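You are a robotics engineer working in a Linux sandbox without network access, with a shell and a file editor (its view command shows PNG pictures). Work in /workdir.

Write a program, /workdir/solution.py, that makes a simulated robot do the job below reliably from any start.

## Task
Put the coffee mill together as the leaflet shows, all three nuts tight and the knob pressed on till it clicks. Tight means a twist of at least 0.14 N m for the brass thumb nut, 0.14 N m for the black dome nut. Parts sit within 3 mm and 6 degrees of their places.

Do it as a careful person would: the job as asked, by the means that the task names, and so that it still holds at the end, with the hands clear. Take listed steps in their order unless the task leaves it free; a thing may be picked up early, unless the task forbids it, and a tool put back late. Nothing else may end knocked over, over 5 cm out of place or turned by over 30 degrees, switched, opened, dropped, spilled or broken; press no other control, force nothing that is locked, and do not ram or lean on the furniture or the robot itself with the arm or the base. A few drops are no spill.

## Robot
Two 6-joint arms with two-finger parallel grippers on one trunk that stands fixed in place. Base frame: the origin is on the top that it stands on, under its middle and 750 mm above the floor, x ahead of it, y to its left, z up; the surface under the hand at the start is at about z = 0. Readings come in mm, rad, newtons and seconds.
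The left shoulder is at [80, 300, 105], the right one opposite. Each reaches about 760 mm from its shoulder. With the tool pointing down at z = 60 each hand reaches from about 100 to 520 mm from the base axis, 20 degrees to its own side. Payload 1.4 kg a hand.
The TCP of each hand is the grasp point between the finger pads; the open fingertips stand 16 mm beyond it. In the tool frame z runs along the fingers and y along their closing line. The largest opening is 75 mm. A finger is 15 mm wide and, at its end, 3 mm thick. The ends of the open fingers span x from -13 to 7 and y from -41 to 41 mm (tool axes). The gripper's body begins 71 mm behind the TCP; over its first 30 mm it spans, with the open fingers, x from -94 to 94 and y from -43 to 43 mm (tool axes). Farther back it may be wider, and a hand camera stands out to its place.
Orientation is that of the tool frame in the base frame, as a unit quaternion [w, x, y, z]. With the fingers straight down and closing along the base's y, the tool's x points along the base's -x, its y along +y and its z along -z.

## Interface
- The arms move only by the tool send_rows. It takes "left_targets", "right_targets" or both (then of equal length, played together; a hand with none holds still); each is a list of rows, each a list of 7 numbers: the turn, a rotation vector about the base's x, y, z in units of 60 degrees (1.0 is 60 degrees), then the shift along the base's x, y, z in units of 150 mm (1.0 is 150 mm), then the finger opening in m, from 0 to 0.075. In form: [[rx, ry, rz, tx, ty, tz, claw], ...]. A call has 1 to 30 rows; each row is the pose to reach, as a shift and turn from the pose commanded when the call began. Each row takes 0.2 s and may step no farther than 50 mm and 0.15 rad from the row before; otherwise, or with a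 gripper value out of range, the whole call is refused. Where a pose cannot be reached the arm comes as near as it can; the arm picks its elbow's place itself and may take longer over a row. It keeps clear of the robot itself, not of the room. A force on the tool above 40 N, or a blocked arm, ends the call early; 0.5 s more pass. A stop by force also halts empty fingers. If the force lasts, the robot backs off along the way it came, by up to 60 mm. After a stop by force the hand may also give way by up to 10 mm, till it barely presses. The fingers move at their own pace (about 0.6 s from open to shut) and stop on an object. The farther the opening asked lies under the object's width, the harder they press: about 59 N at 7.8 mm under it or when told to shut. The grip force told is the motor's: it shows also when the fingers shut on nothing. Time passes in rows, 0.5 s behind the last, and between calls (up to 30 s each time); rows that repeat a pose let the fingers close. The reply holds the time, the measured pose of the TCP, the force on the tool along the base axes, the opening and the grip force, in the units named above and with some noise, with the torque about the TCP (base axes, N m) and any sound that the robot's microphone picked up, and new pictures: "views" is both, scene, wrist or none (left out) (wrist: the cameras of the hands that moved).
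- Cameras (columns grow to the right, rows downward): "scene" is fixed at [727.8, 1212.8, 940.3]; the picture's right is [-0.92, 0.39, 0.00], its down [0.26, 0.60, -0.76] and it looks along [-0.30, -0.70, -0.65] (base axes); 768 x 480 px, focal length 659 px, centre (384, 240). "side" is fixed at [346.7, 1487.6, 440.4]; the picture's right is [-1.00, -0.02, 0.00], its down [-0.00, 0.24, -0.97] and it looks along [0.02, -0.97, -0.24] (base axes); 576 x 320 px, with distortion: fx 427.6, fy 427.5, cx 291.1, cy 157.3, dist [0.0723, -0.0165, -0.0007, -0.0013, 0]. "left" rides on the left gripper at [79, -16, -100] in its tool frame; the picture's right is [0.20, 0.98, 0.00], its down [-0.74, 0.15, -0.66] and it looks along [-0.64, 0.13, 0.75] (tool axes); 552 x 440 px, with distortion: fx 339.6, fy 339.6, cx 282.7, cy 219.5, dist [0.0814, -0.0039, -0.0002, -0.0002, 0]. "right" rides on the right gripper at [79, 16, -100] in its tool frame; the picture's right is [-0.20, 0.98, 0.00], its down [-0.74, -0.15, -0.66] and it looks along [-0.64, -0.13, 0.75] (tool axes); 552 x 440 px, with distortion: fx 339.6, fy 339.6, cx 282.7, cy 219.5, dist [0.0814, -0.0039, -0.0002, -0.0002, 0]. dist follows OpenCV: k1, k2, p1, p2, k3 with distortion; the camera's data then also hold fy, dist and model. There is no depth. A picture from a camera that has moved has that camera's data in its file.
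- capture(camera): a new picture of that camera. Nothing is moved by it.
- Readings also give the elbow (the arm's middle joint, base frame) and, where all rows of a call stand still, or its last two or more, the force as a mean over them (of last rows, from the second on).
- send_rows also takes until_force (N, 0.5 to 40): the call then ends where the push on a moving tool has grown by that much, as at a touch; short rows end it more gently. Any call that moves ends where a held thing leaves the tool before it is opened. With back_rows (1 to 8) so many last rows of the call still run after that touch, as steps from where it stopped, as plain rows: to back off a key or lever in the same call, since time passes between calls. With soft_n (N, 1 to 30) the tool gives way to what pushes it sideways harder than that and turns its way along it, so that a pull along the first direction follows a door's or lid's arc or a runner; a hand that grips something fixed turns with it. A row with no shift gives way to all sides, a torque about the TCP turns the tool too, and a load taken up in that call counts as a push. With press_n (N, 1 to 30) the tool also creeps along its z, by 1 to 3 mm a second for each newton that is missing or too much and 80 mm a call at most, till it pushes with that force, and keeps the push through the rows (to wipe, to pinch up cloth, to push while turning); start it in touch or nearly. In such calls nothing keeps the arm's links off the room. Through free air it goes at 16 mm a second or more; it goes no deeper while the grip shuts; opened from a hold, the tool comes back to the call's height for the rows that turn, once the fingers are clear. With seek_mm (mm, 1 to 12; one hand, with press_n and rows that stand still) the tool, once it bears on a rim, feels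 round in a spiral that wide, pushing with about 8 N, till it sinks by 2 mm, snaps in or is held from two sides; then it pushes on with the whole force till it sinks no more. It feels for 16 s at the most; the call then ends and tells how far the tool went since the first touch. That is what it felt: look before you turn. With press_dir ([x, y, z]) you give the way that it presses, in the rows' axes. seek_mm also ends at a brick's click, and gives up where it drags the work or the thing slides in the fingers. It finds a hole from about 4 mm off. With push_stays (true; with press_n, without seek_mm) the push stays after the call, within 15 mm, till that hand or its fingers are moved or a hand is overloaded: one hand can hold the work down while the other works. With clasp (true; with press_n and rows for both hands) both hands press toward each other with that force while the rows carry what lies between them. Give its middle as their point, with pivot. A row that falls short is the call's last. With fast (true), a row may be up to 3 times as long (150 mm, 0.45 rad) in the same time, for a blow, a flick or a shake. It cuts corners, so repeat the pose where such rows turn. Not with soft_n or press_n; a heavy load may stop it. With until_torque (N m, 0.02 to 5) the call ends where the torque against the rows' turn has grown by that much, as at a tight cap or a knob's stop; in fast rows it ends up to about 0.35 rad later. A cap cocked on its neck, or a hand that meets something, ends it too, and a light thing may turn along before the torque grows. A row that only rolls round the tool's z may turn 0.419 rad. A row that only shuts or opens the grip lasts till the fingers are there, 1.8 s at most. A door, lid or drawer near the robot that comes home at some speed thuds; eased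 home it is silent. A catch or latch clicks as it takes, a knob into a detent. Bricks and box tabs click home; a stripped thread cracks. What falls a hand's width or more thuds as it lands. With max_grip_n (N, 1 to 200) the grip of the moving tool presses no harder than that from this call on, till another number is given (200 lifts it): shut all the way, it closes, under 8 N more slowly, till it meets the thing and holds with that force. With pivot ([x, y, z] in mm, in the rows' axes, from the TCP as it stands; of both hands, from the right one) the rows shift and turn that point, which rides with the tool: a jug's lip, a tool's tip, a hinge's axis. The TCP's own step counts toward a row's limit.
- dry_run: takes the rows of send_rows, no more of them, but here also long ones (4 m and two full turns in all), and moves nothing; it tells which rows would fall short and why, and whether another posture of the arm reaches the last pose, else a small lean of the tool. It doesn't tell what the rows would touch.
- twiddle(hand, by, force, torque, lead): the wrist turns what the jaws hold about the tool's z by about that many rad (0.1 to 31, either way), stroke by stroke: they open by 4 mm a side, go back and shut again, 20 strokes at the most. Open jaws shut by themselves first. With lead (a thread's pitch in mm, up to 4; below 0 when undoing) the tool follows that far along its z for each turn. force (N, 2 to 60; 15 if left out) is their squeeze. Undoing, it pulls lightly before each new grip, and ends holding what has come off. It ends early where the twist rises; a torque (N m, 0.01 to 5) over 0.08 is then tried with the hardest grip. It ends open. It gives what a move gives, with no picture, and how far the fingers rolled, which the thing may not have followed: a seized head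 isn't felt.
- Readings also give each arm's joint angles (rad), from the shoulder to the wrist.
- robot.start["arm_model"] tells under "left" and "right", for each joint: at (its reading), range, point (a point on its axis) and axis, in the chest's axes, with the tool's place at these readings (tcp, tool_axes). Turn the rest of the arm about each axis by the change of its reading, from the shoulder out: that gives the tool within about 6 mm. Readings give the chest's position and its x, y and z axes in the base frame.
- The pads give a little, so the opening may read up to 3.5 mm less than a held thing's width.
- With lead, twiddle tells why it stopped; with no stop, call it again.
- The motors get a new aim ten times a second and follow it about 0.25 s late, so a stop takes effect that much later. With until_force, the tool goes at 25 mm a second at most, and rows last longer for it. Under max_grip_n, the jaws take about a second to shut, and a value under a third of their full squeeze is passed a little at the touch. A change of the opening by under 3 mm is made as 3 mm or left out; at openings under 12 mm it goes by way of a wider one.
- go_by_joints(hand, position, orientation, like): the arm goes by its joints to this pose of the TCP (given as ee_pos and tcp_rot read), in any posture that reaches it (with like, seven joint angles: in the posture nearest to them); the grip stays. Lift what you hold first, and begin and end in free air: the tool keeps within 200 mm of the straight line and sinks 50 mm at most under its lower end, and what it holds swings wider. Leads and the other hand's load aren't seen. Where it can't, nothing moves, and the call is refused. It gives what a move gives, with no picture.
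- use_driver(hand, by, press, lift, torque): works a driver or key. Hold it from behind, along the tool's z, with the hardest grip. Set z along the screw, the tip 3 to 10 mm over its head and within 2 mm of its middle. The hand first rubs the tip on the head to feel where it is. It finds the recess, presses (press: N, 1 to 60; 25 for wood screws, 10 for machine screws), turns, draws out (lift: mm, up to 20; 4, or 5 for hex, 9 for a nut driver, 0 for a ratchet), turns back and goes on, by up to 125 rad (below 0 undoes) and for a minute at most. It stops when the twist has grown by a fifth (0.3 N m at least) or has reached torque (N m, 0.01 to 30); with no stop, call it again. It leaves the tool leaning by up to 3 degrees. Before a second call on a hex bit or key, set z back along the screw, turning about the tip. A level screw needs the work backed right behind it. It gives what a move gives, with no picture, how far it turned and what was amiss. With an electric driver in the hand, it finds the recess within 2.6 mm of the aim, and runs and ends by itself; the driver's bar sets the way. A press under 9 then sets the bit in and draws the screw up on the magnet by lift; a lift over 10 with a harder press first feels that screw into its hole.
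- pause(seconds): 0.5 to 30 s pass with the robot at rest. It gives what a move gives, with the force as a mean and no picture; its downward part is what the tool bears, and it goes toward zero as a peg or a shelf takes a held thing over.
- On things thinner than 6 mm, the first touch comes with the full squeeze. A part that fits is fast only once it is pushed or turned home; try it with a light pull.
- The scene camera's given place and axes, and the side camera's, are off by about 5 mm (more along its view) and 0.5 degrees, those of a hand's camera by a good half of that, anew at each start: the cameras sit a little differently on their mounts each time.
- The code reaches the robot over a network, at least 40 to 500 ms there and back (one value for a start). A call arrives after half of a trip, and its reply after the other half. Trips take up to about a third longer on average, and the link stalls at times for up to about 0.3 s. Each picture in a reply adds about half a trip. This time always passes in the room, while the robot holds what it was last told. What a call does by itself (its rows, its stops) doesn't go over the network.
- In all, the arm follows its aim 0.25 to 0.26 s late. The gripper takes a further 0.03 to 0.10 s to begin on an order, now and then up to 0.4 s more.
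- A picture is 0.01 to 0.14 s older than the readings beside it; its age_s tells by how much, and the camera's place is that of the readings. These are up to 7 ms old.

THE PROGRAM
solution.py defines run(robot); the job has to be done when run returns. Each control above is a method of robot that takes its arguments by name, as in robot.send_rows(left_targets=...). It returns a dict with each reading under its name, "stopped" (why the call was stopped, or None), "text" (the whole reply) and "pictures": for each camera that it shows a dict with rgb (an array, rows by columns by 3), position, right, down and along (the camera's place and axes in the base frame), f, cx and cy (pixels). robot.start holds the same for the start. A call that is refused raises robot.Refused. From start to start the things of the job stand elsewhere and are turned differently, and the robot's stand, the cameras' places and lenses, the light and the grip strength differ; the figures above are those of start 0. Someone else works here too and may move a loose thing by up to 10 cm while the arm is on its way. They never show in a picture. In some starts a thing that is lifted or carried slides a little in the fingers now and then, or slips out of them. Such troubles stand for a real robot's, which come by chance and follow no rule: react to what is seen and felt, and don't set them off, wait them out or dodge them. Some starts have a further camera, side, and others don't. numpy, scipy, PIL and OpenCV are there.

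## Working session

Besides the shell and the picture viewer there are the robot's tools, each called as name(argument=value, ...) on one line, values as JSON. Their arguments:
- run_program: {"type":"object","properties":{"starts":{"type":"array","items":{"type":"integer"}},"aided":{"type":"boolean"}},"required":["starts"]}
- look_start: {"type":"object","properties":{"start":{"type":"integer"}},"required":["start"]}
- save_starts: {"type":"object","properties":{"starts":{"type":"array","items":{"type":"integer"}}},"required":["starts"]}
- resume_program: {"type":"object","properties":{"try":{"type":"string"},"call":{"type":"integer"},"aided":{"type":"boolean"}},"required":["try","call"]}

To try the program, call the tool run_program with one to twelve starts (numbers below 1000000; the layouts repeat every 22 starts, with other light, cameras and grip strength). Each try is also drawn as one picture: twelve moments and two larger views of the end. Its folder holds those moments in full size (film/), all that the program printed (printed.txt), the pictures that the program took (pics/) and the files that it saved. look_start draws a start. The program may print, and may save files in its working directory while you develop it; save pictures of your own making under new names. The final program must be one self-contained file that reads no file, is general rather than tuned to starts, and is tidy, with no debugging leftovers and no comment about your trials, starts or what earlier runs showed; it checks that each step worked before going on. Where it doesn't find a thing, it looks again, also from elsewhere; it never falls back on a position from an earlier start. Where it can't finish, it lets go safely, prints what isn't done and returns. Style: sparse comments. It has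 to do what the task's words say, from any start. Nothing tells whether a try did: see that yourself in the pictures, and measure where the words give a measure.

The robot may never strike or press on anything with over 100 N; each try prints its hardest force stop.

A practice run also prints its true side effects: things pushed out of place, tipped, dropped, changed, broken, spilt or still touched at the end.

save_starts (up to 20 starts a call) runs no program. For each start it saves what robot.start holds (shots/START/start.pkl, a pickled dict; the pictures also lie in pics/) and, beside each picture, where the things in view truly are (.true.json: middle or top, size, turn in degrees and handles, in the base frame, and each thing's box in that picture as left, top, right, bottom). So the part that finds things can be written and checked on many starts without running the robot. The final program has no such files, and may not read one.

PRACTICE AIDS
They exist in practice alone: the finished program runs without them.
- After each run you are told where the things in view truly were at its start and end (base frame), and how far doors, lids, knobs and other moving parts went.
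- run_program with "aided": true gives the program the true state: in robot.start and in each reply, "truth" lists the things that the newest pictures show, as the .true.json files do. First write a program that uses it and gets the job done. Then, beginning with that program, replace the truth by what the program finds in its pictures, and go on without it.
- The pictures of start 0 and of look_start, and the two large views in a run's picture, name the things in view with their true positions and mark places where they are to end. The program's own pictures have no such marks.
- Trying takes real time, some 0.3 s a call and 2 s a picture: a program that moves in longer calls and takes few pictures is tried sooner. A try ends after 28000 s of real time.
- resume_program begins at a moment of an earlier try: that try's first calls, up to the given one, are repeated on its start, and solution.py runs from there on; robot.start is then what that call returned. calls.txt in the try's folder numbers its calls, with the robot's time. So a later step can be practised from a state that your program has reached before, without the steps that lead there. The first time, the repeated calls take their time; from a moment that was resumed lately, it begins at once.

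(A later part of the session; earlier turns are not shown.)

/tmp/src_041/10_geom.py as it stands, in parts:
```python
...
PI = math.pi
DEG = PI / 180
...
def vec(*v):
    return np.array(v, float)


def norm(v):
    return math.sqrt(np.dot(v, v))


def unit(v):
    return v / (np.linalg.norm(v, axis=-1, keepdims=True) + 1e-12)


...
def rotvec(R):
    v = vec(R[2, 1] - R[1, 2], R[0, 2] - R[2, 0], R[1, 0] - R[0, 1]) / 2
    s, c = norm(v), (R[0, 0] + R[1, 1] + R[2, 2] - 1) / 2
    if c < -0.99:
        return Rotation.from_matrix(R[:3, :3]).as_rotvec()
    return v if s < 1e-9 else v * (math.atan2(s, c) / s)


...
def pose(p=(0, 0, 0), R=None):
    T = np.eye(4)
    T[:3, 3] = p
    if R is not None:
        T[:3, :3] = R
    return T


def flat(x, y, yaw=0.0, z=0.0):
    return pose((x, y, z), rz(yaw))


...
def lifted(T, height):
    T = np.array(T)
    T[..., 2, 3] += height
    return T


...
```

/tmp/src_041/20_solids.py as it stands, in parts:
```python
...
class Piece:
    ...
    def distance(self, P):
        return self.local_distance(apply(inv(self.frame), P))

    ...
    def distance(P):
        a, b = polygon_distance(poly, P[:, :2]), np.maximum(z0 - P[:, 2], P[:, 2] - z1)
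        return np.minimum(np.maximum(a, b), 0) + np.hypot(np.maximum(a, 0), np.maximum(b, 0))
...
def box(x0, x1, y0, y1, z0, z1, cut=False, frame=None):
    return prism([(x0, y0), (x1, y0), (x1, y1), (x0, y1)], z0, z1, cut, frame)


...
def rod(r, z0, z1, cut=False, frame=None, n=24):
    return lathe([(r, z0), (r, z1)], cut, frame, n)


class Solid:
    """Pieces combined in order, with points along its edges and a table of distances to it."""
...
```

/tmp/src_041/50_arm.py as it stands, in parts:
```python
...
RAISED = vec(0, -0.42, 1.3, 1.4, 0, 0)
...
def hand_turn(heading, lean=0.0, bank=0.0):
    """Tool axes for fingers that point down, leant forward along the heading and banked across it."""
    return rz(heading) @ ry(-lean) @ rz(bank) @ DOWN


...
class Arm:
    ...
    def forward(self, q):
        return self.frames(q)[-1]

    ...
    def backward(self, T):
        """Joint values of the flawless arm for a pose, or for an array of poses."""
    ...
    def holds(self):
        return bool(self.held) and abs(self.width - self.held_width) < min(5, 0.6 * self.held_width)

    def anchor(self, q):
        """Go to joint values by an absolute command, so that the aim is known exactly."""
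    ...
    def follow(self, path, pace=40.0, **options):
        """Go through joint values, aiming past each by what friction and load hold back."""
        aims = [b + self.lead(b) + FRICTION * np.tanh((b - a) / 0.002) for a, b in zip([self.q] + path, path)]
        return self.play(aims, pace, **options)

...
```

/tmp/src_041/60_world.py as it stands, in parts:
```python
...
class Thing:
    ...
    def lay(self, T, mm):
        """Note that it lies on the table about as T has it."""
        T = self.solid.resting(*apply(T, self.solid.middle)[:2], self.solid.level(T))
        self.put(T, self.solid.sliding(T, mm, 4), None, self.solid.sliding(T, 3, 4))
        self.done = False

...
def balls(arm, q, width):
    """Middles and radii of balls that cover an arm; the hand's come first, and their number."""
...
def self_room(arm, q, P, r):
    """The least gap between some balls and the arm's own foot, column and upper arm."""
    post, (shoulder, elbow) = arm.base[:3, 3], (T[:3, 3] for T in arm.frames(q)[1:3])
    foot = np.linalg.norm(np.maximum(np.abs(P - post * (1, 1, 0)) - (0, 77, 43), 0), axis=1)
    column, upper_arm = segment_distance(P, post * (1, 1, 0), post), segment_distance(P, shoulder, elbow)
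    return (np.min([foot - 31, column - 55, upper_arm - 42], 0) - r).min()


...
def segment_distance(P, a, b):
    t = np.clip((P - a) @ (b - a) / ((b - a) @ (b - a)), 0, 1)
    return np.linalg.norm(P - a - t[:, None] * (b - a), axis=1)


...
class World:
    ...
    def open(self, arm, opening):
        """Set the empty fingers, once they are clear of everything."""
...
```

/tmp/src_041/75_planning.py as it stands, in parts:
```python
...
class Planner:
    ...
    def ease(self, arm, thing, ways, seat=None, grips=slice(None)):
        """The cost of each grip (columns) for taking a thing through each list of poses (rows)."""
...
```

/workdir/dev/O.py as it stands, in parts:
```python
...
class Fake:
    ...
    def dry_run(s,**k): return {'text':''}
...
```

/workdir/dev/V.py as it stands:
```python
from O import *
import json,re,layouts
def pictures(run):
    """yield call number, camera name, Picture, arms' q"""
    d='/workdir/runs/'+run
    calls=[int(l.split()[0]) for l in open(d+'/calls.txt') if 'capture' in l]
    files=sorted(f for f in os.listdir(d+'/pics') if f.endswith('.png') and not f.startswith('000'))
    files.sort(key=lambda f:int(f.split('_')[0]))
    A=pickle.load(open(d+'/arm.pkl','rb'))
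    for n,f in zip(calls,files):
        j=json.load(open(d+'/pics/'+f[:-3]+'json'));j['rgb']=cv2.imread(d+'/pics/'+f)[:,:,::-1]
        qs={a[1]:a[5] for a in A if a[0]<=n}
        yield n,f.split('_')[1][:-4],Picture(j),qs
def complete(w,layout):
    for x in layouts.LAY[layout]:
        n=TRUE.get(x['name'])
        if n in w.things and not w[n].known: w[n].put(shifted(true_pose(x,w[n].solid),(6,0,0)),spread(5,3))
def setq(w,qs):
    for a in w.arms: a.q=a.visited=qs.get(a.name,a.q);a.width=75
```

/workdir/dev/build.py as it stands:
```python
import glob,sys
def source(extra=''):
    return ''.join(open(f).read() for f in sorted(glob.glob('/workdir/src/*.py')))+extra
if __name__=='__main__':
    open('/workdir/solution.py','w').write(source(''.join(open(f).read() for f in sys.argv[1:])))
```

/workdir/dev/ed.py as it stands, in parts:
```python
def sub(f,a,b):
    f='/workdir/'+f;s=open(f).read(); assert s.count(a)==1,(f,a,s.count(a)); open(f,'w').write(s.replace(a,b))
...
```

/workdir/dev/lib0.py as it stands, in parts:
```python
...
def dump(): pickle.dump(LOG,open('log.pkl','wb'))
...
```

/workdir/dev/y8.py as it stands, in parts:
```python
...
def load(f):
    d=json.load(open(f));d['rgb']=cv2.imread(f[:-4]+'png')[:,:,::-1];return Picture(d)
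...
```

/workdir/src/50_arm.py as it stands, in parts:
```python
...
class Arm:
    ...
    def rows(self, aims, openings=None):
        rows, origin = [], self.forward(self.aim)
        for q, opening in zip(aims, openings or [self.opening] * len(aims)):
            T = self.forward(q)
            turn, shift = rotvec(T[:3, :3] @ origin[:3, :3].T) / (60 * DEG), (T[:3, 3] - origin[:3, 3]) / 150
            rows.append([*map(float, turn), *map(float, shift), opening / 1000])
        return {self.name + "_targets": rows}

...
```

View /workdir/view/a.png

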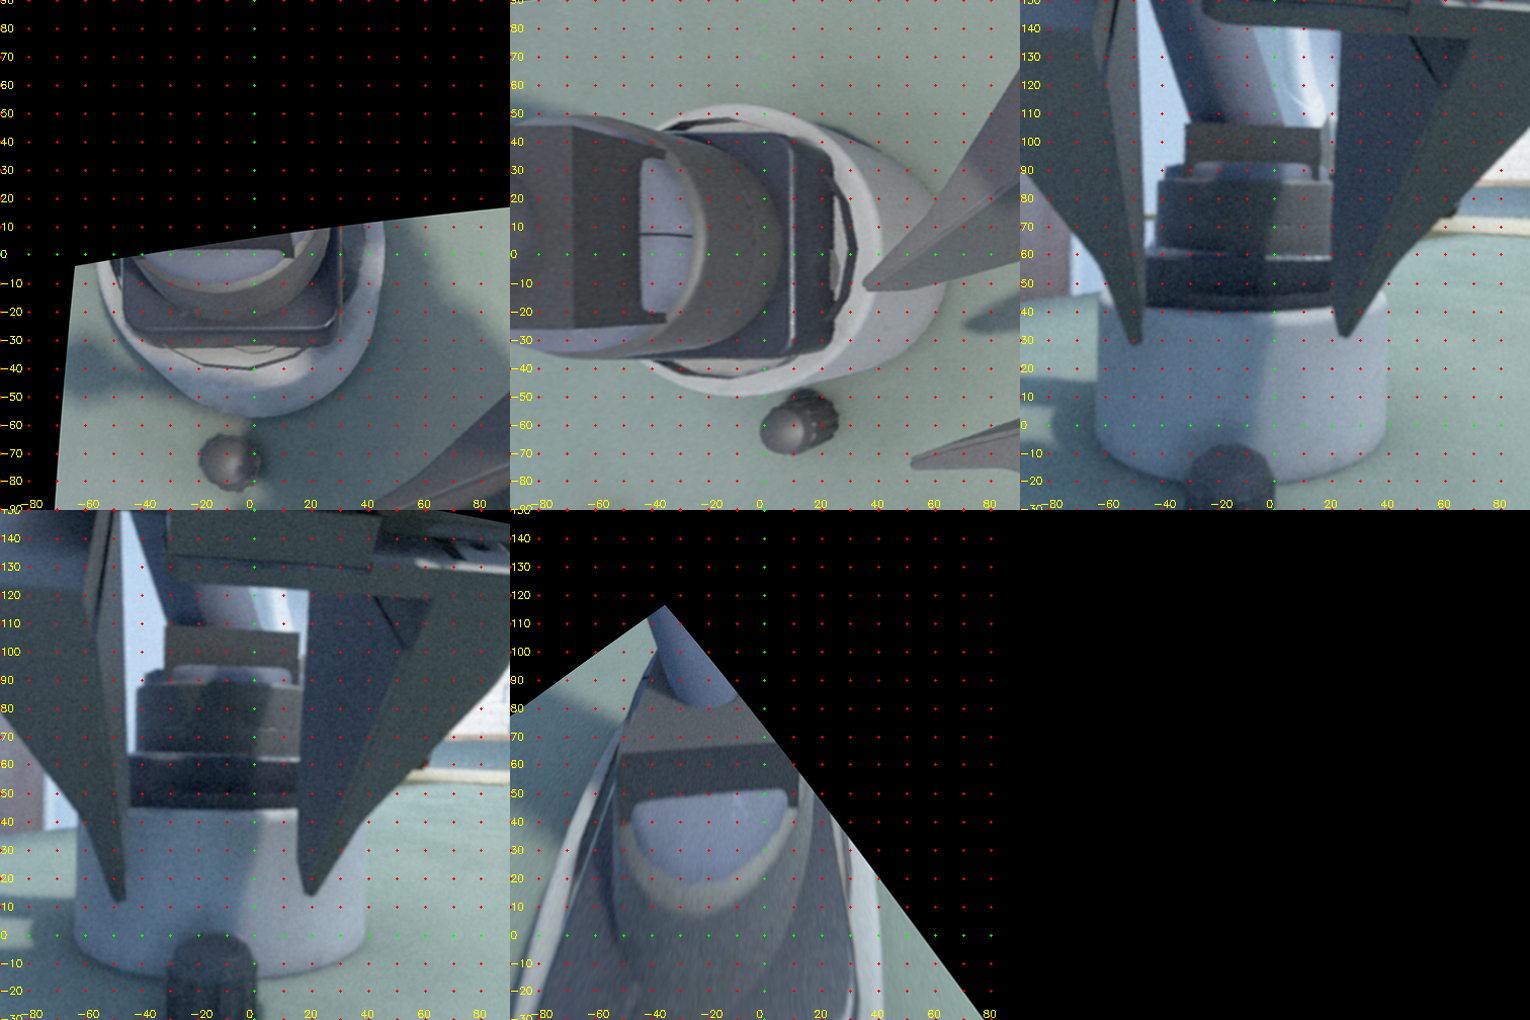

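```bash
cd /workdir/dev; cat > q3.py <<'EOF'
def run(robot):
    w=World(robot);a=w.left
    A=pickle.load(open('/workdir/runs/041_start332/arm.pkl','rb'))
    for n,name,q0,a0,aims,q,ok,*_ in A:
        if n in (467,470,473,488,491,494):
            for op in (59,67):
                path=[aims[-1]]
                top = RAISED + path[0] * (1, 0, 0, 0, 0, 1)
                lead_in = [*np.linspace(a.aim, top, 6)[1:], *np.linspace(top, path[0], 5)[1:-1]]
                rows=lead_in+path*2
                t=robot.dry_run(**a.rows(rows,[op]*len(rows)))['text']
                print(n,op,aims[-1],a.forward(aims[-1])[:3,3],'\n   ',t[:600])
EOF
cd ..; python dev/build.py dev/H.py dev/q3.py
```

```text
(no output)
```

run_program(starts=[2])

```text
start 2: the program ran to its end; ended at 1 s after 2 calls; force stops 0; side effects: none; picture: runs/042_start2/film.png
truly, at the start (base frame, mm): coffee mill body middle [387.0, 228.0, 47.0], turned -42.0 degrees; grounds drawer middle [258.0, 473.0, 21.0], turned -17.0 degrees; ring burr middle [96.0, 101.0, 11.0], turned -137.0 degrees; burr spindle middle [240.0, 168.0, 63.0], turned -126.0 degrees; copper hopper middle [669.0, 577.0, 23.0], turned 126.0 degrees; hopper lid middle [173.0, -49.0, 7.0], turned 123.0 degrees; grind wheel middle [-3.0, 228.0, 5.0], turned -61.0 degrees; steel crank middle [116.0, 407.0, 12.0], turned 155.0 degrees; brass thumb nut middle [480.0, 448.0, 8.0], turned -71.0 degrees; brass thumb nut middle [701.0, 433.0, 8.0], turned -168.0 degrees; black dome nut middle [313.0, 142.0, 10.0], turned -20.0 degrees; crank knob middle [508.0, 295.0, 13.0], turned 133.0 degrees; leaflet middle [598.0, 88.0, 133.0], turned -128.0 degrees; spindle block middle [240.0, 168.0, 7.0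], turned -126.0 degrees
truly, at the end (base frame, mm): coffee mill body middle [387.0, 228.0, 47.0], turned -42.0 degrees; grounds drawer middle [258.0, 473.0, 21.0], turned -17.0 degrees; ring burr middle [96.0, 101.0, 11.0], turned -137.0 degrees; burr spindle middle [240.0, 168.0, 63.0], turned -126.0 degrees; copper hopper middle [669.0, 577.0, 23.0], turned 126.0 degrees; hopper lid middle [173.0, -49.0, 7.0], turned 123.0 degrees; grind wheel middle [-3.0, 228.0, 5.0], turned -61.0 degrees; steel crank middle [116.0, 407.0, 12.0], turned 155.0 degrees; brass thumb nut middle [480.0, 448.0, 8.0], turned -71.0 degrees; brass thumb nut middle [701.0, 433.0, 8.0], turned -168.0 degrees; black dome nut middle [313.0, 142.0, 10.0], turned -20.0 degrees; crank knob middle [508.0, 295.0, 13.0], turned 133.0 degrees; leaflet middle [598.0, 88.0, 133.0], turned -128.0 degrees; spindle block middle [240.0, 168.0, 7.0], turned -126.0 degrees
473 59 [-2.83 -0.22  2.56  1.04  0.2  -0.58] [ -7.76 217.85  19.36] 
    left hand would fall short: row 5 (row 5: joint 4 at its end (1 is at the shoulder); short by 178.0 mm and 5.149 rad; another posture of the arm reaches the last pose)
473 67 [-2.83 -0.22  2.56  1.04  0.2  -0.58] [ -7.76 217.85  19.36] 
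    left hand would fall short: row 5 (row 5: joint 4 at its end (1 is at the shoulder); short by 178.0 mm and 5.149 rad; another posture of the arm reaches the last pose)
```

```bash
cd /workdir/dev; cat > q3.py <<'EOF'
def urows(a,aims,op):
    rows=a.rows(aims,[op]*len(aims));prev=np.zeros(3)
    for r in rows[a.name+'_targets']:
        v=np.array(r[:3])*60*DEG
        alt=v-2*PI*unit(v)
        if norm(alt-prev)<norm(v-prev): v=alt
        prev=v;r[:3]=map(float,v/(60*DEG))
    return rows
def run(robot):
    w=World(robot);a=w.left
    A=pickle.load(open('/workdir/runs/041_start332/arm.pkl','rb'))
    for n,name,q0,a0,aims,q,ok,*_ in A:
        if 466<n<498 and (not ok or n==473):
            print('==',n,ok,aims[-1],a.forward(aims[-1])[:3,3])
            for op in (59,):
                path=[aims[-1]]
                top = RAISED + path[0] * (1, 0, 0, 0, 0, 1)
                lead_in = [*np.linspace(a.aim, top, 6)[1:], *np.linspace(top, path[0], 5)[1:-1]]
                rows=lead_in+path*2
                print('  plain',robot.dry_run(**a.rows(rows,[op]*len(rows)))['text'][:400])
                print('  unwr ',robot.dry_run(**urows(a,rows,op))['text'][:400])
    q=vec(-2.2,0.16,2.33,1.15,0,0);top=RAISED+q*(1,0,0,0,0,1);bad=q+(0,.2,.4,0,0,0)
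    for rows in ([*np.linspace(a.aim,top,6)[1:],*np.linspace(top,bad,5)[1:],top,*np.linspace(top,bad,3)[1:],top],):
        print('  multi',robot.dry_run(**urows(a,rows,60))['text'][:900])
EOF
cd ..; python dev/build.py dev/H.py dev/q3.py
```

```text
(no output)
```

run_program(starts=[2], aided=true)

```text
start 2: the program ran to its end; ended at 7 s after 13 calls; force stops 0; side effects: none; picture: runs/043_start2/film.png
truly, at the start (base frame, mm): coffee mill body middle [387.0, 228.0, 47.0], turned -42.0 degrees; grounds drawer middle [258.0, 473.0, 21.0], turned -17.0 degrees; ring burr middle [96.0, 101.0, 11.0], turned -137.0 degrees; burr spindle middle [240.0, 168.0, 63.0], turned -126.0 degrees; copper hopper middle [669.0, 577.0, 23.0], turned 126.0 degrees; hopper lid middle [173.0, -49.0, 7.0], turned 123.0 degrees; grind wheel middle [-3.0, 228.0, 5.0], turned -61.0 degrees; steel crank middle [116.0, 407.0, 12.0], turned 155.0 degrees; brass thumb nut middle [480.0, 448.0, 8.0], turned -71.0 degrees; brass thumb nut middle [701.0, 433.0, 8.0], turned -168.0 degrees; black dome nut middle [313.0, 142.0, 10.0], turned -20.0 degrees; crank knob middle [508.0, 295.0, 13.0], turned 133.0 degrees; leaflet middle [598.0, 88.0, 133.0], turned -128.0 degrees; spindle block middle [240.0, 168.0, 7.0], turned -126.0 degrees
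truly, at the end (base frame, mm): coffee mill body middle [387.0, 228.0, 47.0], turned -42.0 degrees; grounds drawer middle [258.0, 473.0, 21.0], turned -17.0 degrees; ring burr middle [96.0, 101.0, 11.0], turned -137.0 degrees; burr spindle middle [240.0, 168.0, 63.0], turned -126.0 degrees; copper hopper middle [669.0, 577.0, 23.0], turned 126.0 degrees; hopper lid middle [173.0, -49.0, 7.0], turned 123.0 degrees; grind wheel middle [-3.0, 228.0, 5.0], turned -61.0 degrees; steel crank middle [116.0, 407.0, 12.0], turned 155.0 degrees; brass thumb nut middle [480.0, 448.0, 8.0], turned -71.0 degrees; brass thumb nut middle [701.0, 433.0, 8.0], turned -168.0 degrees; black dome nut middle [313.0, 142.0, 10.0], turned -20.0 degrees; crank knob middle [508.0, 295.0, 13.0], turned 133.0 degrees; leaflet middle [598.0, 88.0, 133.0], turned -128.0 degrees; spindle block middle [240.0, 168.0, 7.0], turned -126.0 degrees
oulder); short by 178.0 mm and 5.149 rad; no clear posture reaches the last pose from here; it does with the tool turned by [0.244, -0.07, 0.087] rad about the base axes)
  unwr  left hand would fall short: row 9, 10 (row 9: the arm would meet the robot's body; short by 10.0 mm and 0.035 rad; no clear posture reaches the last pose from here; it does with the tool turned by [0.244, -0.07, 0.087] rad about the base axes)
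== 473 True [-2.83 -0.22  2.56  1.04  0.2  -0.58] [ -7.76 217.85  19.36]
  plain left hand would fall short: row 5 (row 5: joint 4 at its end (1 is at the shoulder); short by 178.0 mm and 5.149 rad; another posture of the arm reaches the last pose)
  unwr  every row is in reach
== 489 False [-2.21  0.06  2.24  1.35  0.    0.02] [ -1.04 218.6   61.62]
  plain left hand would fall short: row 9, 10 (row 9: the arm would meet the robot's body; short by 14.0 mm and 0.052 rad; no clear posture reaches the last pose from here; it does with the tool turned by [0.122, -0.471, -0.175] rad about the base axes)
  unwr  left hand would fall short: row 9, 10 (row 9: the arm would meet the robot's body; short by 14.0 mm and 0.052 rad; no clear posture reaches the last pose from here; it does with the tool turned by [0.122, -0.471, -0.175] rad about the base axes)
== 492 False [-2.2   0.1   2.3   1.24  0.    0.02] [ -1.13 217.17  37.21]
  plain left hand would fall short: row 7, 8, 9, 10 (row 7: the arm would meet the robot's body; short by 59.0 mm and 0.227 rad; no clear posture reaches the last pose from here)
  unwr  left hand would fall short: row 7, 8, 9, 10 (row 7: the arm would meet the robot's body; short by 59.0 mm and 0.227 rad; no clear posture reaches the last pose from here)
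== 495 False [-2.21  0.16  2.34  1.15  0.    0.02] [ -1.51 217.09  16.21]
  plain left hand would fall short: row 7, 8, 9, 10 (row 7: the arm would meet the robot's body; short by 85.0 mm and 0.332 rad; no clear posture reaches the last pose from here; it does with the tool turned by [0.244, 0.017, 0.087] rad about the base axes)
  unwr  left hand would fall short: row 7, 8, 9, 10 (row 7: the arm would meet the robot's body; short by 85.0 mm and 0.332 rad; no clear posture reaches the last pose from here; it does with the tool turned by [0.244, 0.017, 0.087] rad about the base axes)
  multi left hand would fall short: row 6, 7, 8, 9, 10, 11, 12, 13 (row 6: the arm would meet the robot's body; short by 15.0 mm and 0.052 rad; another posture of the arm reaches the last pose)
```

```bash
cd /workdir/dev; cat ed.py; cat > e_.py <<'EOF'
from ed import *
sub('50_arm','''        rows, origin = [], self.forward(self.aim)
        for q, opening in zip(aims, openings or [self.opening] * len(aims)):
            T = self.forward(q)
            turn, shift = rotvec(T[:3, :3] @ origin[:3, :3].T) / (60 * DEG), (T[:3, 3] - origin[:3, 3]) / 150
            rows.append([*map(float, turn), *map(float, shift), opening / 1000])
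''','''        rows, origin, turn = [], self.forward(self.aim), np.zeros(3)
        for q, opening in zip(aims, openings or [self.opening] * len(aims)):
            T = self.forward(q)
            w, shift = rotvec(T[:3, :3] @ origin[:3, :3].T), (T[:3, 3] - origin[:3, 3]) / 150
            turn = min(w, w - 2 * PI * unit(w), key=lambda v: norm(v - turn))
            rows.append([*map(float, turn / (60 * DEG)), *map(float, shift), opening / 1000])
''')
EOF
python e_.py; cat > q3.py <<'EOF'
def ask(a,path,op):
    top = RAISED + path[0] * (1, 0, 0, 0, 0, 1)
    lead_in = [*np.linspace(a.aim, top, 6)[1:], *np.linspace(top, path[0], 5)[1:-1]]
    rows=lead_in+path
    return a.robot.dry_run(**a.rows(rows,[op]*len(rows)))['text']
def run(robot):
    w=World(robot);P=Planner(w);out=[];rng=np.random.default_rng(0)
    for a in w.arms:
        a.anchor(a.q);a.follow([a.q + (0, -0.15, -0.09, 0, 0, 0), RAISED + a.q * (1, 0, 0, 0, 0, 0),a.rest])
    a=w.left
    print(a.follow([RAISED+(-2.6,0,0,0,0,1.0)]),a.q,a.follow([a.rest]),a.q)
    a=w.right
    for z in (120,160,200,300,400):
        for x in (60,30,0):
            q=a.backward(pose((x,0,z),hand_turn(PI/2,0.6)));print(x,z,ask(a,[q],0)[:150])
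    for name,xy in (('wheel',(-3,228)),('dome',(-35,-71))):
        t=w[name];t.lay(flat(*xy),1)
        for a in w.arms:
            way=[lifted(t.T,h) for h in (45,30,15,0)];cost=P.ease(a,t,[way])[0];G=np.flatnonzero(np.isfinite(cost))
            for g in rng.permutation(G)[:220]:
                path=[a.backward(T@P.tools[name][g]) for T in way];op=P.holds[name][g].opening+4
                out.append((name,a.name,g,path,op,ask(a,path,op)))
    pickle.dump(out,open('map.pkl','wb'))
EOF
cd ..; python dev/build.py dev/H.py dev/q3.py
```

```text
def sub(f,a,b):
    f='/workdir/'+f;s=open(f).read(); assert s.count(a)==1,(f,a,s.count(a)); open(f,'w').write(s.replace(a,b))
def between(f,a,b,new):
    f='/workdir/'+f;s=open(f).read(); i=s.index(a); j=s.index(b,i) if b else len(s); open(f,'w').write(s[:i]+new+s[j:])Traceback (most recent call last):
  File "/workdir/dev/e_.py", line 2, in <module>
    sub('50_arm','''        rows, origin = [], self.forward(self.aim)
    ~~~^^^^^^^^^^^^^^^^^^^^^^^^^^^^^^^^^^^^^^^^^^^^^^^^^^^^^^^^^^^^^^
            for q, opening in zip(aims, openings or [self.opening] * len(aims)):
            ^^^^^^^^^^^^^^^^^^^^^^^^^^^^^^^^^^^^^^^^^^^^^^^^^^^^^^^^^^^^^^^^^^^^
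    ...<8 lines>...
                rows.append([*map(float, turn / (60 * DEG)), *map(float, shift), opening / 1000])
                ^^^^^^^^^^^^^^^^^^^^^^^^^^^^^^^^^^^^^^^^^^^^^^^^^^^^^^^^^^^^^^^^^^^^^^^^^^^^^^^^^
    ''')
    ^^^^
  File "/workdir/dev/ed.py", line 2, in sub
    f='/workdir/'+f;s=open(f).read(); assert s.count(a)==1,(f,a,s.count(a)); open(f,'w').write(s.replace(a,b))
                      ~~~~^^^
FileNotFoundError: [Errno 2] No such file or directory: '/workdir/50_arm'
```

run_program(starts=[2], aided=true)

```text
start 2: the program ran to its end; ended at 320 s after 601 calls; force stops 0; side effects: none; picture: runs/044_start2/film.png
truly, at the start (base frame, mm): coffee mill body middle [387.0, 228.0, 47.0], turned -42.0 degrees; grounds drawer middle [258.0, 473.0, 21.0], turned -17.0 degrees; ring burr middle [96.0, 101.0, 11.0], turned -137.0 degrees; burr spindle middle [240.0, 168.0, 63.0], turned -126.0 degrees; copper hopper middle [669.0, 577.0, 23.0], turned 126.0 degrees; hopper lid middle [173.0, -49.0, 7.0], turned 123.0 degrees; grind wheel middle [-3.0, 228.0, 5.0], turned -61.0 degrees; steel crank middle [116.0, 407.0, 12.0], turned 155.0 degrees; brass thumb nut middle [480.0, 448.0, 8.0], turned -71.0 degrees; brass thumb nut middle [701.0, 433.0, 8.0], turned -168.0 degrees; black dome nut middle [313.0, 142.0, 10.0], turned -20.0 degrees; crank knob middle [508.0, 295.0, 13.0], turned 133.0 degrees; leaflet middle [598.0, 88.0, 133.0], turned -128.0 degrees; spindle block middle [240.0, 168.0, 7.0], turned -126.0 degrees
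truly, at the end (base frame, mm): coffee mill body middle [387.0, 228.0, 47.0], turned -42.0 degrees; grounds drawer middle [258.0, 473.0, 21.0], turned -17.0 degrees; ring burr middle [96.0, 101.0, 11.0], turned -137.0 degrees; burr spindle middle [240.0, 168.0, 63.0], turned -126.0 degrees; copper hopper middle [669.0, 577.0, 23.0], turned 126.0 degrees; hopper lid middle [173.0, -49.0, 7.0], turned 123.0 degrees; grind wheel middle [-3.0, 228.0, 5.0], turned -61.0 degrees; steel crank middle [116.0, 407.0, 12.0], turned 155.0 degrees; brass thumb nut middle [480.0, 448.0, 8.0], turned -71.0 degrees; brass thumb nut middle [701.0, 433.0, 8.0], turned -168.0 degrees; black dome nut middle [313.0, 142.0, 10.0], turned -20.0 degrees; crank knob middle [508.0, 295.0, 13.0], turned 133.0 degrees
True [-2.59 -0.41  1.28  1.41 -0.01  1.  ] True [ 1.1  -0.42  1.31  1.39  0.   -0.  ]
60 120 every row is in reach
30 120 right hand would fall short: row 8, 9 (row 8: the arm would meet the robot's body; short by 22.0 mm and 0.017 rad; no clear posture reaches the last p
0 120 right hand would fall short: row 7, 8, 9 (row 7: the arm would meet the robot's body; short by 25.0 mm and 0.035 rad; no clear posture reaches the las
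60 160 every row is in reach
30 160 right hand would fall short: row 9 (row 9: the arm would meet the robot's body; short by 44.0 mm and 0.052 rad; no clear posture reaches the last pose
0 160 right hand would fall short: row 7, 8, 9 (row 7: the arm would meet the robot's body; short by 3.0 mm and 0.0 rad; no clear posture reaches the last p
60 200 every row is in reach
30 200 every row is in reach
0 200 right hand would fall short: row 8, 9 (row 8: the arm would meet the robot's body; short by 36.0 mm and 0.052 rad; no clear posture reaches the last p
60 300 every row is in reach
30 300 every row is in reach
0 300 every row is in reach
60 400 right hand would fall short: row 7, 8, 9 (row 7: joint 4 at its end (1 is at the shoulder); short by 21.0 mm and 0.07 rad; no clear posture reaches th
30 400 right hand would fall short: row 7, 8, 9 (row 7: joint 4 at its end (1 is at the shoulder); short by 22.0 mm and 0.07 rad; no clear posture reaches th
0 400 right hand would fall short: row 7, 8, 9 (row 7: joint 4 at its end (1 is at the shoulder); short by 23.0 mm and 0.087 rad; no clear posture reaches t
```

```bash
cd /workdir/dev; sed -i "s/sub('50_arm',/sub('src\/50_arm.py',/" e_.py; python e_.py && cd .. && python dev/build.py dev/H.py dev/q3.py; grep -n "2 \* PI \* unit" solution.py
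```

```text
880:            turn = min(w, w - 2 * PI * unit(w), key=lambda v: norm(v - turn))
```

run_program(starts=[2], aided=true)

```text
start 2: the program ran to its end; ended at 320 s after 601 calls; force stops 0; side effects: none; picture: runs/045_start2/film.png
truly, at the start (base frame, mm): coffee mill body middle [387.0, 228.0, 47.0], turned -42.0 degrees; grounds drawer middle [258.0, 473.0, 21.0], turned -17.0 degrees; ring burr middle [96.0, 101.0, 11.0], turned -137.0 degrees; burr spindle middle [240.0, 168.0, 63.0], turned -126.0 degrees; copper hopper middle [669.0, 577.0, 23.0], turned 126.0 degrees; hopper lid middle [173.0, -49.0, 7.0], turned 123.0 degrees; grind wheel middle [-3.0, 228.0, 5.0], turned -61.0 degrees; steel crank middle [116.0, 407.0, 12.0], turned 155.0 degrees; brass thumb nut middle [480.0, 448.0, 8.0], turned -71.0 degrees; brass thumb nut middle [701.0, 433.0, 8.0], turned -168.0 degrees; black dome nut middle [313.0, 142.0, 10.0], turned -20.0 degrees; crank knob middle [508.0, 295.0, 13.0], turned 133.0 degrees; leaflet middle [598.0, 88.0, 133.0], turned -128.0 degrees; spindle block middle [240.0, 168.0, 7.0], turned -126.0 degrees
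truly, at the end (base frame, mm): coffee mill body middle [387.0, 228.0, 47.0], turned -42.0 degrees; grounds drawer middle [258.0, 473.0, 21.0], turned -17.0 degrees; ring burr middle [96.0, 101.0, 11.0], turned -137.0 degrees; burr spindle middle [240.0, 168.0, 63.0], turned -126.0 degrees; copper hopper middle [669.0, 577.0, 23.0], turned 126.0 degrees; hopper lid middle [173.0, -49.0, 7.0], turned 123.0 degrees; grind wheel middle [-3.0, 228.0, 5.0], turned -61.0 degrees; steel crank middle [116.0, 407.0, 12.0], turned 155.0 degrees; brass thumb nut middle [480.0, 448.0, 8.0], turned -71.0 degrees; brass thumb nut middle [701.0, 433.0, 8.0], turned -168.0 degrees; black dome nut middle [313.0, 142.0, 10.0], turned -20.0 degrees; crank knob middle [508.0, 295.0, 13.0], turned 133.0 degrees
True [-2.58 -0.42  1.29  1.41 -0.01  0.99] True [ 1.1  -0.42  1.3   1.4   0.    0.  ]
60 120 every row is in reach
30 120 right hand would fall short: row 8, 9 (row 8: the arm would meet the robot's body; short by 22.0 mm and 0.017 rad; no clear posture reaches the last p
0 120 right hand would fall short: row 7, 8, 9 (row 7: the arm would meet the robot's body; short by 25.0 mm and 0.035 rad; no clear posture reaches the las
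60 160 every row is in reach
30 160 right hand would fall short: row 9 (row 9: the arm would meet the robot's body; short by 44.0 mm and 0.052 rad; no clear posture reaches the last pose
0 160 right hand would fall short: row 7, 8, 9 (row 7: the arm would meet the robot's body; short by 3.0 mm and 0.0 rad; no clear posture reaches the last p
60 200 every row is in reach
30 200 every row is in reach
0 200 right hand would fall short: row 8, 9 (row 8: the arm would meet the robot's body; short by 36.0 mm and 0.052 rad; no clear posture reaches the last p
60 300 every row is in reach
30 300 every row is in reach
0 300 every row is in reach
60 400 right hand would fall short: row 7, 8, 9 (row 7: joint 4 at its end (1 is at the shoulder); short by 21.0 mm and 0.07 rad; no clear posture reaches th
30 400 right hand would fall short: row 7, 8, 9 (row 7: joint 4 at its end (1 is at the shoulder); short by 22.0 mm and 0.07 rad; no clear posture reaches th
0 400 right hand would fall short: row 7, 8, 9 (row 7: joint 4 at its end (1 is at the shoulder); short by 23.0 mm and 0.087 rad; no clear posture reaches t
```

```bash
cd /workdir/dev; cat > q4.py <<'EOF'
from V import *
import collections
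out=pickle.load(open('/workdir/runs/045_start2/map.pkl','rb'))
w=World(Fake(pickle.load(open('/workdir/shots/2/start.pkl','rb'))));P=Planner(w)
mast=Solid([rod(50,0,48),box(-35,35,-35,35,48,62),rod(31,62,90),rod(27,90,105)],4,2)
for name in ('wheel','dome'):
  for a in w.arms:
    rows=[]
    for n,an,g,path,op,text in out:
        if n!=name or an!=a.name: continue
        ms=[];ps=[];ss=[];arms=[]
        for q in path:
            Q,r,h=balls(a,q,op);ms.append((mast.distance(Q)-r).min());d=segment_distance(Q,vec(0,0,90),vec(-160,0,545))-r-20
            ps.append(d[:h].min());arms.append(d[h:].min());ss.append(self_room(a,q,Q[:h],r[:h]))
        m=re.search(r"short: row ([\d, ]+) \(row \d+: ([^;]*)",text)
        rows.append((min(ms),min(ps),min(arms),min(ss),m and (m[1],m[2][:25]),g,path[-1],math.acos(-P.tools[name][g][2,2])/DEG))
    print(name,a.name,len(rows),collections.Counter(r[4] and (r[4][0].split(',')[0],r[4][1]) for r in rows))
    rows.sort(key=lambda r:-min(r[:4]))
    for k,r in enumerate(rows):
        if k<22 or not r[4] and min(r[:4])<3 and k%3==0: print('  mast %.0f pole %.0f arm %.0f self %.0f'%r[:4],r[4],r[6],'lean %.0f'%r[7])
EOF
python q4.py
```

```text
wheel left 116 Counter({('9', 'the arm would meet the ro'): 103, ('7', 'the arm would meet the ro'): 5, ('11', 'the arm would meet the ro'): 3, ('8', 'the arm would meet the ro'): 2, None: 2, ('12', 'the arm would meet the ro'): 1})
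  mast 125 pole 160 arm 193 self 0 ('9, 10, 11, 12', 'the arm would meet the ro') [-2.84 -0.21  2.56  1.06  0.16 -0.54] lean 18
  mast 28 pole 52 arm 27 self -1 ('7, 8, 9, 10, 11, 12', 'the arm would meet the ro') [-2.17  0.28  2.29  1.2  -0.05  0.06] lean 36
  mast 127 pole 163 arm 200 self -2 ('9, 10, 11, 12', 'the arm would meet the ro') [-2.89 -0.08  2.52  1.08  0.2  -0.47] lean 24
  mast -0 pole 10 arm -2 self -3 ('7, 8, 9, 10, 11, 12', 'the arm would meet the ro') [-2.02  0.26  2.31  1.19 -0.11  0.15] lean 36
  mast 128 pole 165 arm 205 self -4 ('11, 12', 'the arm would meet the ro') [-2.93  0.04  2.48  1.1   0.23 -0.42] lean 30
  mast 130 pole 168 arm 211 self -5 ('12', 'the arm would meet the ro') [-2.96  0.16  2.44  1.13  0.25 -0.37] lean 36
  mast 123 pole 158 arm 187 self -5 ('9, 10, 11, 12', 'the arm would meet the ro') [-2.78 -0.33  2.6   1.05  0.12 -0.61] lean 12
  mast 50 pole 92 arm 67 self -6 ('9, 10, 11, 12', 'the arm would meet the ro') [-2.33  0.28  2.28  1.2   0.02 -0.02] lean 36
  mast 118 pole 156 arm 179 self -9 ('11, 12', 'the arm would meet the ro') [-2.8   0.21  2.37  1.16  0.2  -0.28] lean 36
  mast 122 pole 155 arm 183 self -9 ('9, 10, 11, 12', 'the arm would meet the ro') [-2.71 -0.45  2.63  1.04  0.07 -0.69] lean 6
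  mast 71 pole 119 arm 108 self -10 None [-2.48  0.27  2.3   1.2   0.08 -0.11] lean 36
  mast 133 pole 170 arm 217 self -11 ('9, 10, 11, 12', 'the arm would meet the ro') [-2.98 -0.28  2.61  1.06  0.2  -0.67] lean 18
  mast 98 pole 139 arm 144 self -11 None [-2.64  0.25  2.33  1.18  0.14 -0.19] lean 36
  mast 118 pole 154 arm 175 self -12 ('11, 12', 'the arm would meet the ro') [-2.78  0.09  2.42  1.12  0.18 -0.32] lean 30
  mast 130 pole 166 arm 207 self -14 ('9, 10, 11, 12', 'the arm would meet the ro') [-2.9  -0.4   2.64  1.06  0.15 -0.76] lean 12
  mast 120 pole 153 arm 181 self -15 ('9, 10, 11, 12', 'the arm would meet the ro') [-2.61 -0.56  2.66  1.04 -0.   -0.79] lean 0
  mast 84 pole 92 arm 160 self -16 ('9, 10, 11, 12', 'the arm would meet the ro') [-2.11 -0.66  2.68  1.04  0.08  0.8 ] lean 6
  mast 70 pole 71 arm 139 self -16 ('9, 10, 11, 12', 'the arm would meet the ro') [-2.   -0.54  2.65  1.03 -0.    0.69] lean 0
  mast 127 pole 162 arm 199 self -17 ('9, 10, 11, 12', 'the arm would meet the ro') [-2.8  -0.52  2.66  1.06  0.08 -0.87] lean 6
  mast 116 pole 125 arm 183 self -18 ('9, 10, 11, 12', 'the arm would meet the ro') [-2.33 -0.76  2.71  1.05 -0.15 -0.81] lean 12
  mast -10 pole -1 arm 37 self -19 ('7, 8, 9, 10, 11, 12', 'the arm would meet the ro') [-1.73  0.07  2.45  1.11 -0.2   0.37] lean 30
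  mast 117 pole 141 arm 182 self -19 ('9, 10, 11, 12', 'the arm would meet the ro') [-2.49 -0.67  2.68  1.06 -0.08 -0.91] lean 6
wheel right 53 Counter({('8', 'the arm would meet the ot'): 15, ('7', 'the arm would meet the ot'): 14, ('7', 'the arm would meet the ro'): 12, ('6', 'the arm would meet the ro'): 7, ('8', 'the arm would meet the ro'): 5})
  mast 90 pole 141 arm 83 self 199 ('8, 9, 10, 11, 12', 'the arm would meet the ot') [ 1.43  1.01  0.99  1.06  0.62 -1.72] lean 36
  mast 89 pole 141 arm 77 self 194 ('8, 9, 10, 11, 12', 'the arm would meet the ot') [ 1.45  1.    0.94  1.11  0.52 -1.74] lean 30
  mast 86 pole 127 arm 69 self 229 ('7, 8, 9, 10, 11, 12', 'the arm would meet the ot') [1.52 0.76 1.34 0.58 0.73 0.92] lean 48
  mast 85 pole 141 arm 69 self 188 ('8, 9, 10, 11, 12', 'the arm would meet the ot') [ 1.48  1.01  0.87  1.18  0.41 -1.76] lean 24
  mast 95 pole 141 arm 69 self 199 ('7, 8, 9, 10, 11, 12', 'the arm would meet the ot') [1.5  0.96 0.94 1.03 0.82 1.29] lean 48
  mast 86 pole 130 arm 62 self 222 ('7, 8, 9, 10, 11, 12', 'the arm would meet the ot') [1.55 0.8  1.22 0.72 0.63 0.94] lean 42
  mast 73 pole 141 arm 60 self 180 ('7, 8, 9, 10, 11, 12', 'the arm would meet the ot') [ 1.51  1.04  0.79  1.25  0.31 -1.79] lean 18
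  mast 86 pole 141 arm 59 self 193 ('8, 9, 10, 11, 12', 'the arm would meet the ot') [1.53 0.98 0.87 1.1  0.71 1.28] lean 42
  mast 86 pole 133 arm 53 self 213 ('7, 8, 9, 10, 11, 12', 'the arm would meet the ot') [1.58 0.85 1.1  0.85 0.53 0.95] lean 36
  mast 51 pole 102 arm 55 self 237 ('7, 8, 9, 10, 11, 12', 'the arm would meet the ot') [1.57 0.68 1.44 0.45 0.49 0.64] lean 42
  mast 50 pole 104 arm 58 self 244 ('7, 8, 9, 10, 11, 12', 'the arm would meet the ot') [1.55 0.64 1.57 0.28 0.57 0.61] lean 48
  mast 52 pole 103 arm 49 self 228 ('7, 8, 9, 10, 11, 12', 'the arm would meet the ot') [1.6  0.74 1.3  0.62 0.42 0.65] lean 36
  mast 70 pole 142 arm 47 self 184 ('7, 8, 9, 10, 11, 12', 'the arm would meet the ot') [1.56 1.02 0.77 1.18 0.61 1.26] lean 36
  mast 86 pole 136 arm 44 self 202 ('7, 8, 9, 10, 11, 12', 'the arm would meet the ot') [1.61 0.91 0.95 0.98 0.44 0.94] lean 30
  mast 54 pole 104 arm 40 self 213 ('7, 8, 9, 10, 11, 12', 'the arm would meet the ot') [1.62 0.82 1.13 0.79 0.34 0.66] lean 30
  mast 59 pole 105 arm 32 self 174 ('7, 8, 9, 10, 11, 12', 'the arm would meet the ot') [1.65 0.92 0.92 0.98 0.27 0.66] lean 24
  mast 32 pole 73 arm 35 self 215 ('7, 8, 9, 10, 11, 12', 'the arm would meet the ot') [1.65 0.76 1.23 0.66 0.22 0.39] lean 30
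  mast 29 pole 70 arm 40 self 236 ('8, 9, 10, 11, 12', 'the arm would meet the ot') [1.63 0.68 1.42 0.47 0.27 0.38] lean 36
  mast 39 pole 77 arm 28 self 176 ('7, 8, 9, 10, 11, 12', 'the arm would meet the ot') [1.66 0.87 1.01 0.87 0.17 0.4 ] lean 24
  mast 26 pole 68 arm 41 self 245 ('8, 9, 10, 11, 12', 'the arm would meet the ot') [1.61 0.62 1.57 0.28 0.31 0.37] lean 42
  mast 25 pole 69 arm 43 self 251 ('8, 9, 10, 11, 12', 'the arm would meet the ot') [1.6  0.57 1.71 0.09 0.36 0.35] lean 48
  mast 30 pole 59 arm 23 self 178 ('8, 9, 10, 11, 12', 'the arm would meet the ot') [1.68 0.85 1.06 0.82 0.06 0.14] lean 24
dome left 191 Counter({('7', 'the arm would meet the ro'): 95, ('6', 'the arm would meet the ro'): 69, ('8', 'the arm would meet the ro'): 22, ('9', 'the arm would meet the ro'): 5})
  mast 4 pole 10 arm 19 self 139 ('8, 9, 10, 11, 12', 'the arm would meet the ro') [-1.7   0.79  1.21  1.31 -0.13  0.64] lean 12
  mast 2 pole 14 arm 2 self 172 ('6, 7, 8, 9, 10, 11, 12', 'the arm would meet the ro') [-2.17  0.72  1.52  1.14  0.59 -1.16] lean 36
  mast 0 pole 14 arm 15 self 161 ('7, 8, 9, 10, 11, 12', 'the arm would meet the ro') [-1.72  0.69  1.34  1.19 -0.07  0.67] lean 6
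  mast 5 pole 4 arm -0 self 154 ('7, 8, 9, 10, 11, 12', 'the arm would meet the ro') [-1.77  0.63  1.42  1.09 -0.    0.46] lean 0
  mast -1 pole 24 arm 36 self 157 ('8, 9, 10, 11, 12', 'the arm would meet the ro') [-1.63  0.79  1.23  1.32 -0.23  0.82] lean 18
  mast 1 pole 10 arm -1 self 170 ('6, 7, 8, 9, 10, 11, 12', 'the arm would meet the ro') [-1.79  0.54  1.56  0.96  0.05  0.48] lean 6
  mast -3 pole 23 arm 33 self 175 ('8, 9, 10, 11, 12', 'the arm would meet the ro') [-1.66  0.71  1.33  1.23 -0.16  0.87] lean 12
  mast -3 pole 21 arm 7 self 179 ('6, 7, 8, 9, 10, 11, 12', 'the arm would meet the ro') [-1.75  0.61  1.46  1.07 -0.    0.7 ] lean 0
  mast -3 pole 18 arm 48 self 189 ('7, 8, 9, 10, 11, 12', 'the arm would meet the ro') [-1.6   0.69  1.41  1.19 -0.28  1.06] lean 18
  mast 6 pole -3 arm 8 self 132 ('7, 8, 9, 10, 11, 12', 'the arm would meet the ro') [-1.75  0.73  1.27  1.23 -0.04  0.44] lean 6
  mast -4 pole 21 arm 54 self 183 ('7, 8, 9, 10, 11, 12', 'the arm would meet the ro') [-1.57  0.76  1.35  1.26 -0.36  1.  ] lean 24
  mast -4 pole 19 arm 22 self 192 ('8, 9, 10, 11, 12', 'the arm would meet the ro') [-1.7   0.64  1.43  1.14 -0.08  0.91] lean 6
  mast -4 pole 24 arm 59 self 169 ('8, 9, 10, 11, 12', 'the arm would meet the ro') [-1.54  0.83  1.28  1.33 -0.44  0.95] lean 30
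  mast -4 pole -4 arm 0 self 192 ('7, 8, 9, 10, 11, 12', 'the arm would meet the ro') [-1.79  0.52  1.57  1.15 -0.3  -1.89] lean 18
  mast -4 pole 15 arm 38 self 194 ('7, 8, 9, 10, 11, 12', 'the arm would meet the ro') [-1.64  0.63  1.47  1.13 -0.19  1.1 ] lean 12
  mast -4 pole 11 arm 28 self 197 ('7, 8, 9, 10, 11, 12', 'the arm would meet the ro') [-1.68  0.58  1.52  1.08 -0.1   1.15] lean 6
  mast -4 pole 11 arm -4 self 209 ('6, 7, 8, 9, 10, 11, 12', 'the arm would meet the ro') [-2.15  0.52  1.79  0.87  0.52 -1.5 ] lean 30
  mast -4 pole 15 arm 2 self 194 ('6, 7, 8, 9, 10, 11, 12', 'the arm would meet the ro') [-1.78  0.53  1.57  0.97  0.07  0.73] lean 6
  mast -4 pole 14 arm 13 self 199 ('8, 9, 10, 11, 12', 'the arm would meet the ro') [-1.73  0.58  1.51  1.05 -0.    0.95] lean 0
  mast -4 pole 9 arm 19 self 201 ('8, 9, 10, 11, 12', 'the arm would meet the ro') [-1.72  0.54  1.57  1.03 -0.    1.19] lean 0
  mast -5 pole 4 arm 4 self 203 ('7, 8, 9, 10, 11, 12', 'the arm would meet the ro') [-1.76  0.5   1.61  1.    0.1   1.24] lean 6
  mast -5 pole 3 arm 19 self 202 ('7, 8, 9, 10, 11, 12', 'the arm would meet the ro') [-1.71  0.5   1.63  1.01 -0.    1.45] lean 0
dome right 220 Counter({('7', 'the arm would meet the ro'): 120, ('8', 'the arm would meet the ro'): 35, ('6', 'the arm would meet the ro'): 26, None: 24, ('9', 'the arm would meet the ro'): 8, ('10', 'the arm would meet the ro'): 6, ('11', 'the arm would meet the ro'): 1})
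  mast 23 pole 40 arm 115 self 83 None [ 2.38 -0.2   2.56  0.53 -0.81 -1.22] lean 48
  mast 22 pole 28 arm 102 self 86 None [ 2.3  -0.21  2.52  0.56 -0.69 -1.16] lean 42
  mast 20 pole 37 arm 140 self 77 None [ 2.56 -0.05  2.59  0.56 -0.63  1.65] lean 36
  mast 20 pole 31 arm 90 self 98 None [ 2.39 -0.    2.38  0.81 -0.84 -1.63] lean 48
  mast 18 pole 19 arm 78 self 99 ('7, 8', 'the arm would meet the ro') [ 2.32 -0.05  2.37  0.79 -0.73 -1.53] lean 42
  mast 17 pole 46 arm 132 self 71 None [ 2.33 -0.38  2.71  0.28 -0.68 -0.83] lean 48
  mast 17 pole 40 arm 125 self 98 None [ 2.55  0.13  2.4   0.74 -0.62  1.34] lean 36
  mast 17 pole 30 arm 111 self 98 None [ 2.49  0.07  2.4   0.75 -0.52  1.42] lean 30
  mast 17 pole 22 arm 98 self 99 None [ 2.43  0.01  2.4   0.76 -0.42  1.49] lean 24
  mast 17 pole 16 arm 84 self 99 None [ 2.36 -0.02  2.38  0.78 -0.31  1.57] lean 18
  mast 16 pole 34 arm 116 self 77 None [ 2.25 -0.35  2.65  0.36 -0.57 -0.8 ] lean 42
  mast 19 pole 16 arm 87 self 89 ('7, 8', 'the arm would meet the ro') [ 2.23 -0.2   2.48  0.59 -0.57 -1.1 ] lean 36
  mast 15 pole 32 arm 158 self 49 None [ 2.51 -0.27  2.78  0.38 -0.58  2.01] lean 36
  mast 13 pole 22 arm 71 self 110 ('7, 8, 9, 10', 'the arm would meet the ro') [ 2.38  0.17  2.2   1.07 -0.8  -1.98] lean 48
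  mast 20 pole 13 arm 115 self 79 None [ 2.42 -0.13  2.54  0.65 -0.41  1.79] lean 24
  mast 14 pole 13 arm 71 self 100 None [ 2.29 -0.04  2.36  0.81 -0.21  1.64] lean 12
  mast 12 pole 48 arm 142 self 60 None [ 2.22 -0.54  2.83  0.13 -0.46 -0.47] lean 48
  mast 11 pole 29 arm 44 self 106 ('6, 7, 8, 9, 10, 11, 12', 'the arm would meet the ro') [ 2.21  0.02  2.27  0.86 -0.1   1.45] lean 6
  mast 11 pole 28 arm 55 self 106 ('7', 'the arm would meet the ro') [ 2.28  0.05  2.27  0.86 -0.21  1.38] lean 12
  mast 11 pole 44 arm 107 self 109 None [ 2.5   0.28  2.22  0.92 -0.57  1.08] lean 36
  mast 11 pole 29 arm 67 self 107 None [ 2.35  0.09  2.27  0.86 -0.3   1.31] lean 18
  mast 11 pole 12 arm 56 self 109 ('7, 8, 9, 10, 11, 12', 'the arm would meet the ro') [ 2.31  0.1   2.23  1.01 -0.71 -1.86] lean 42
  mast 9 pole -4 arm 85 self 82 None [ 2.27 -0.14  2.45  0.76 -0.2   1.93] lean 12
```

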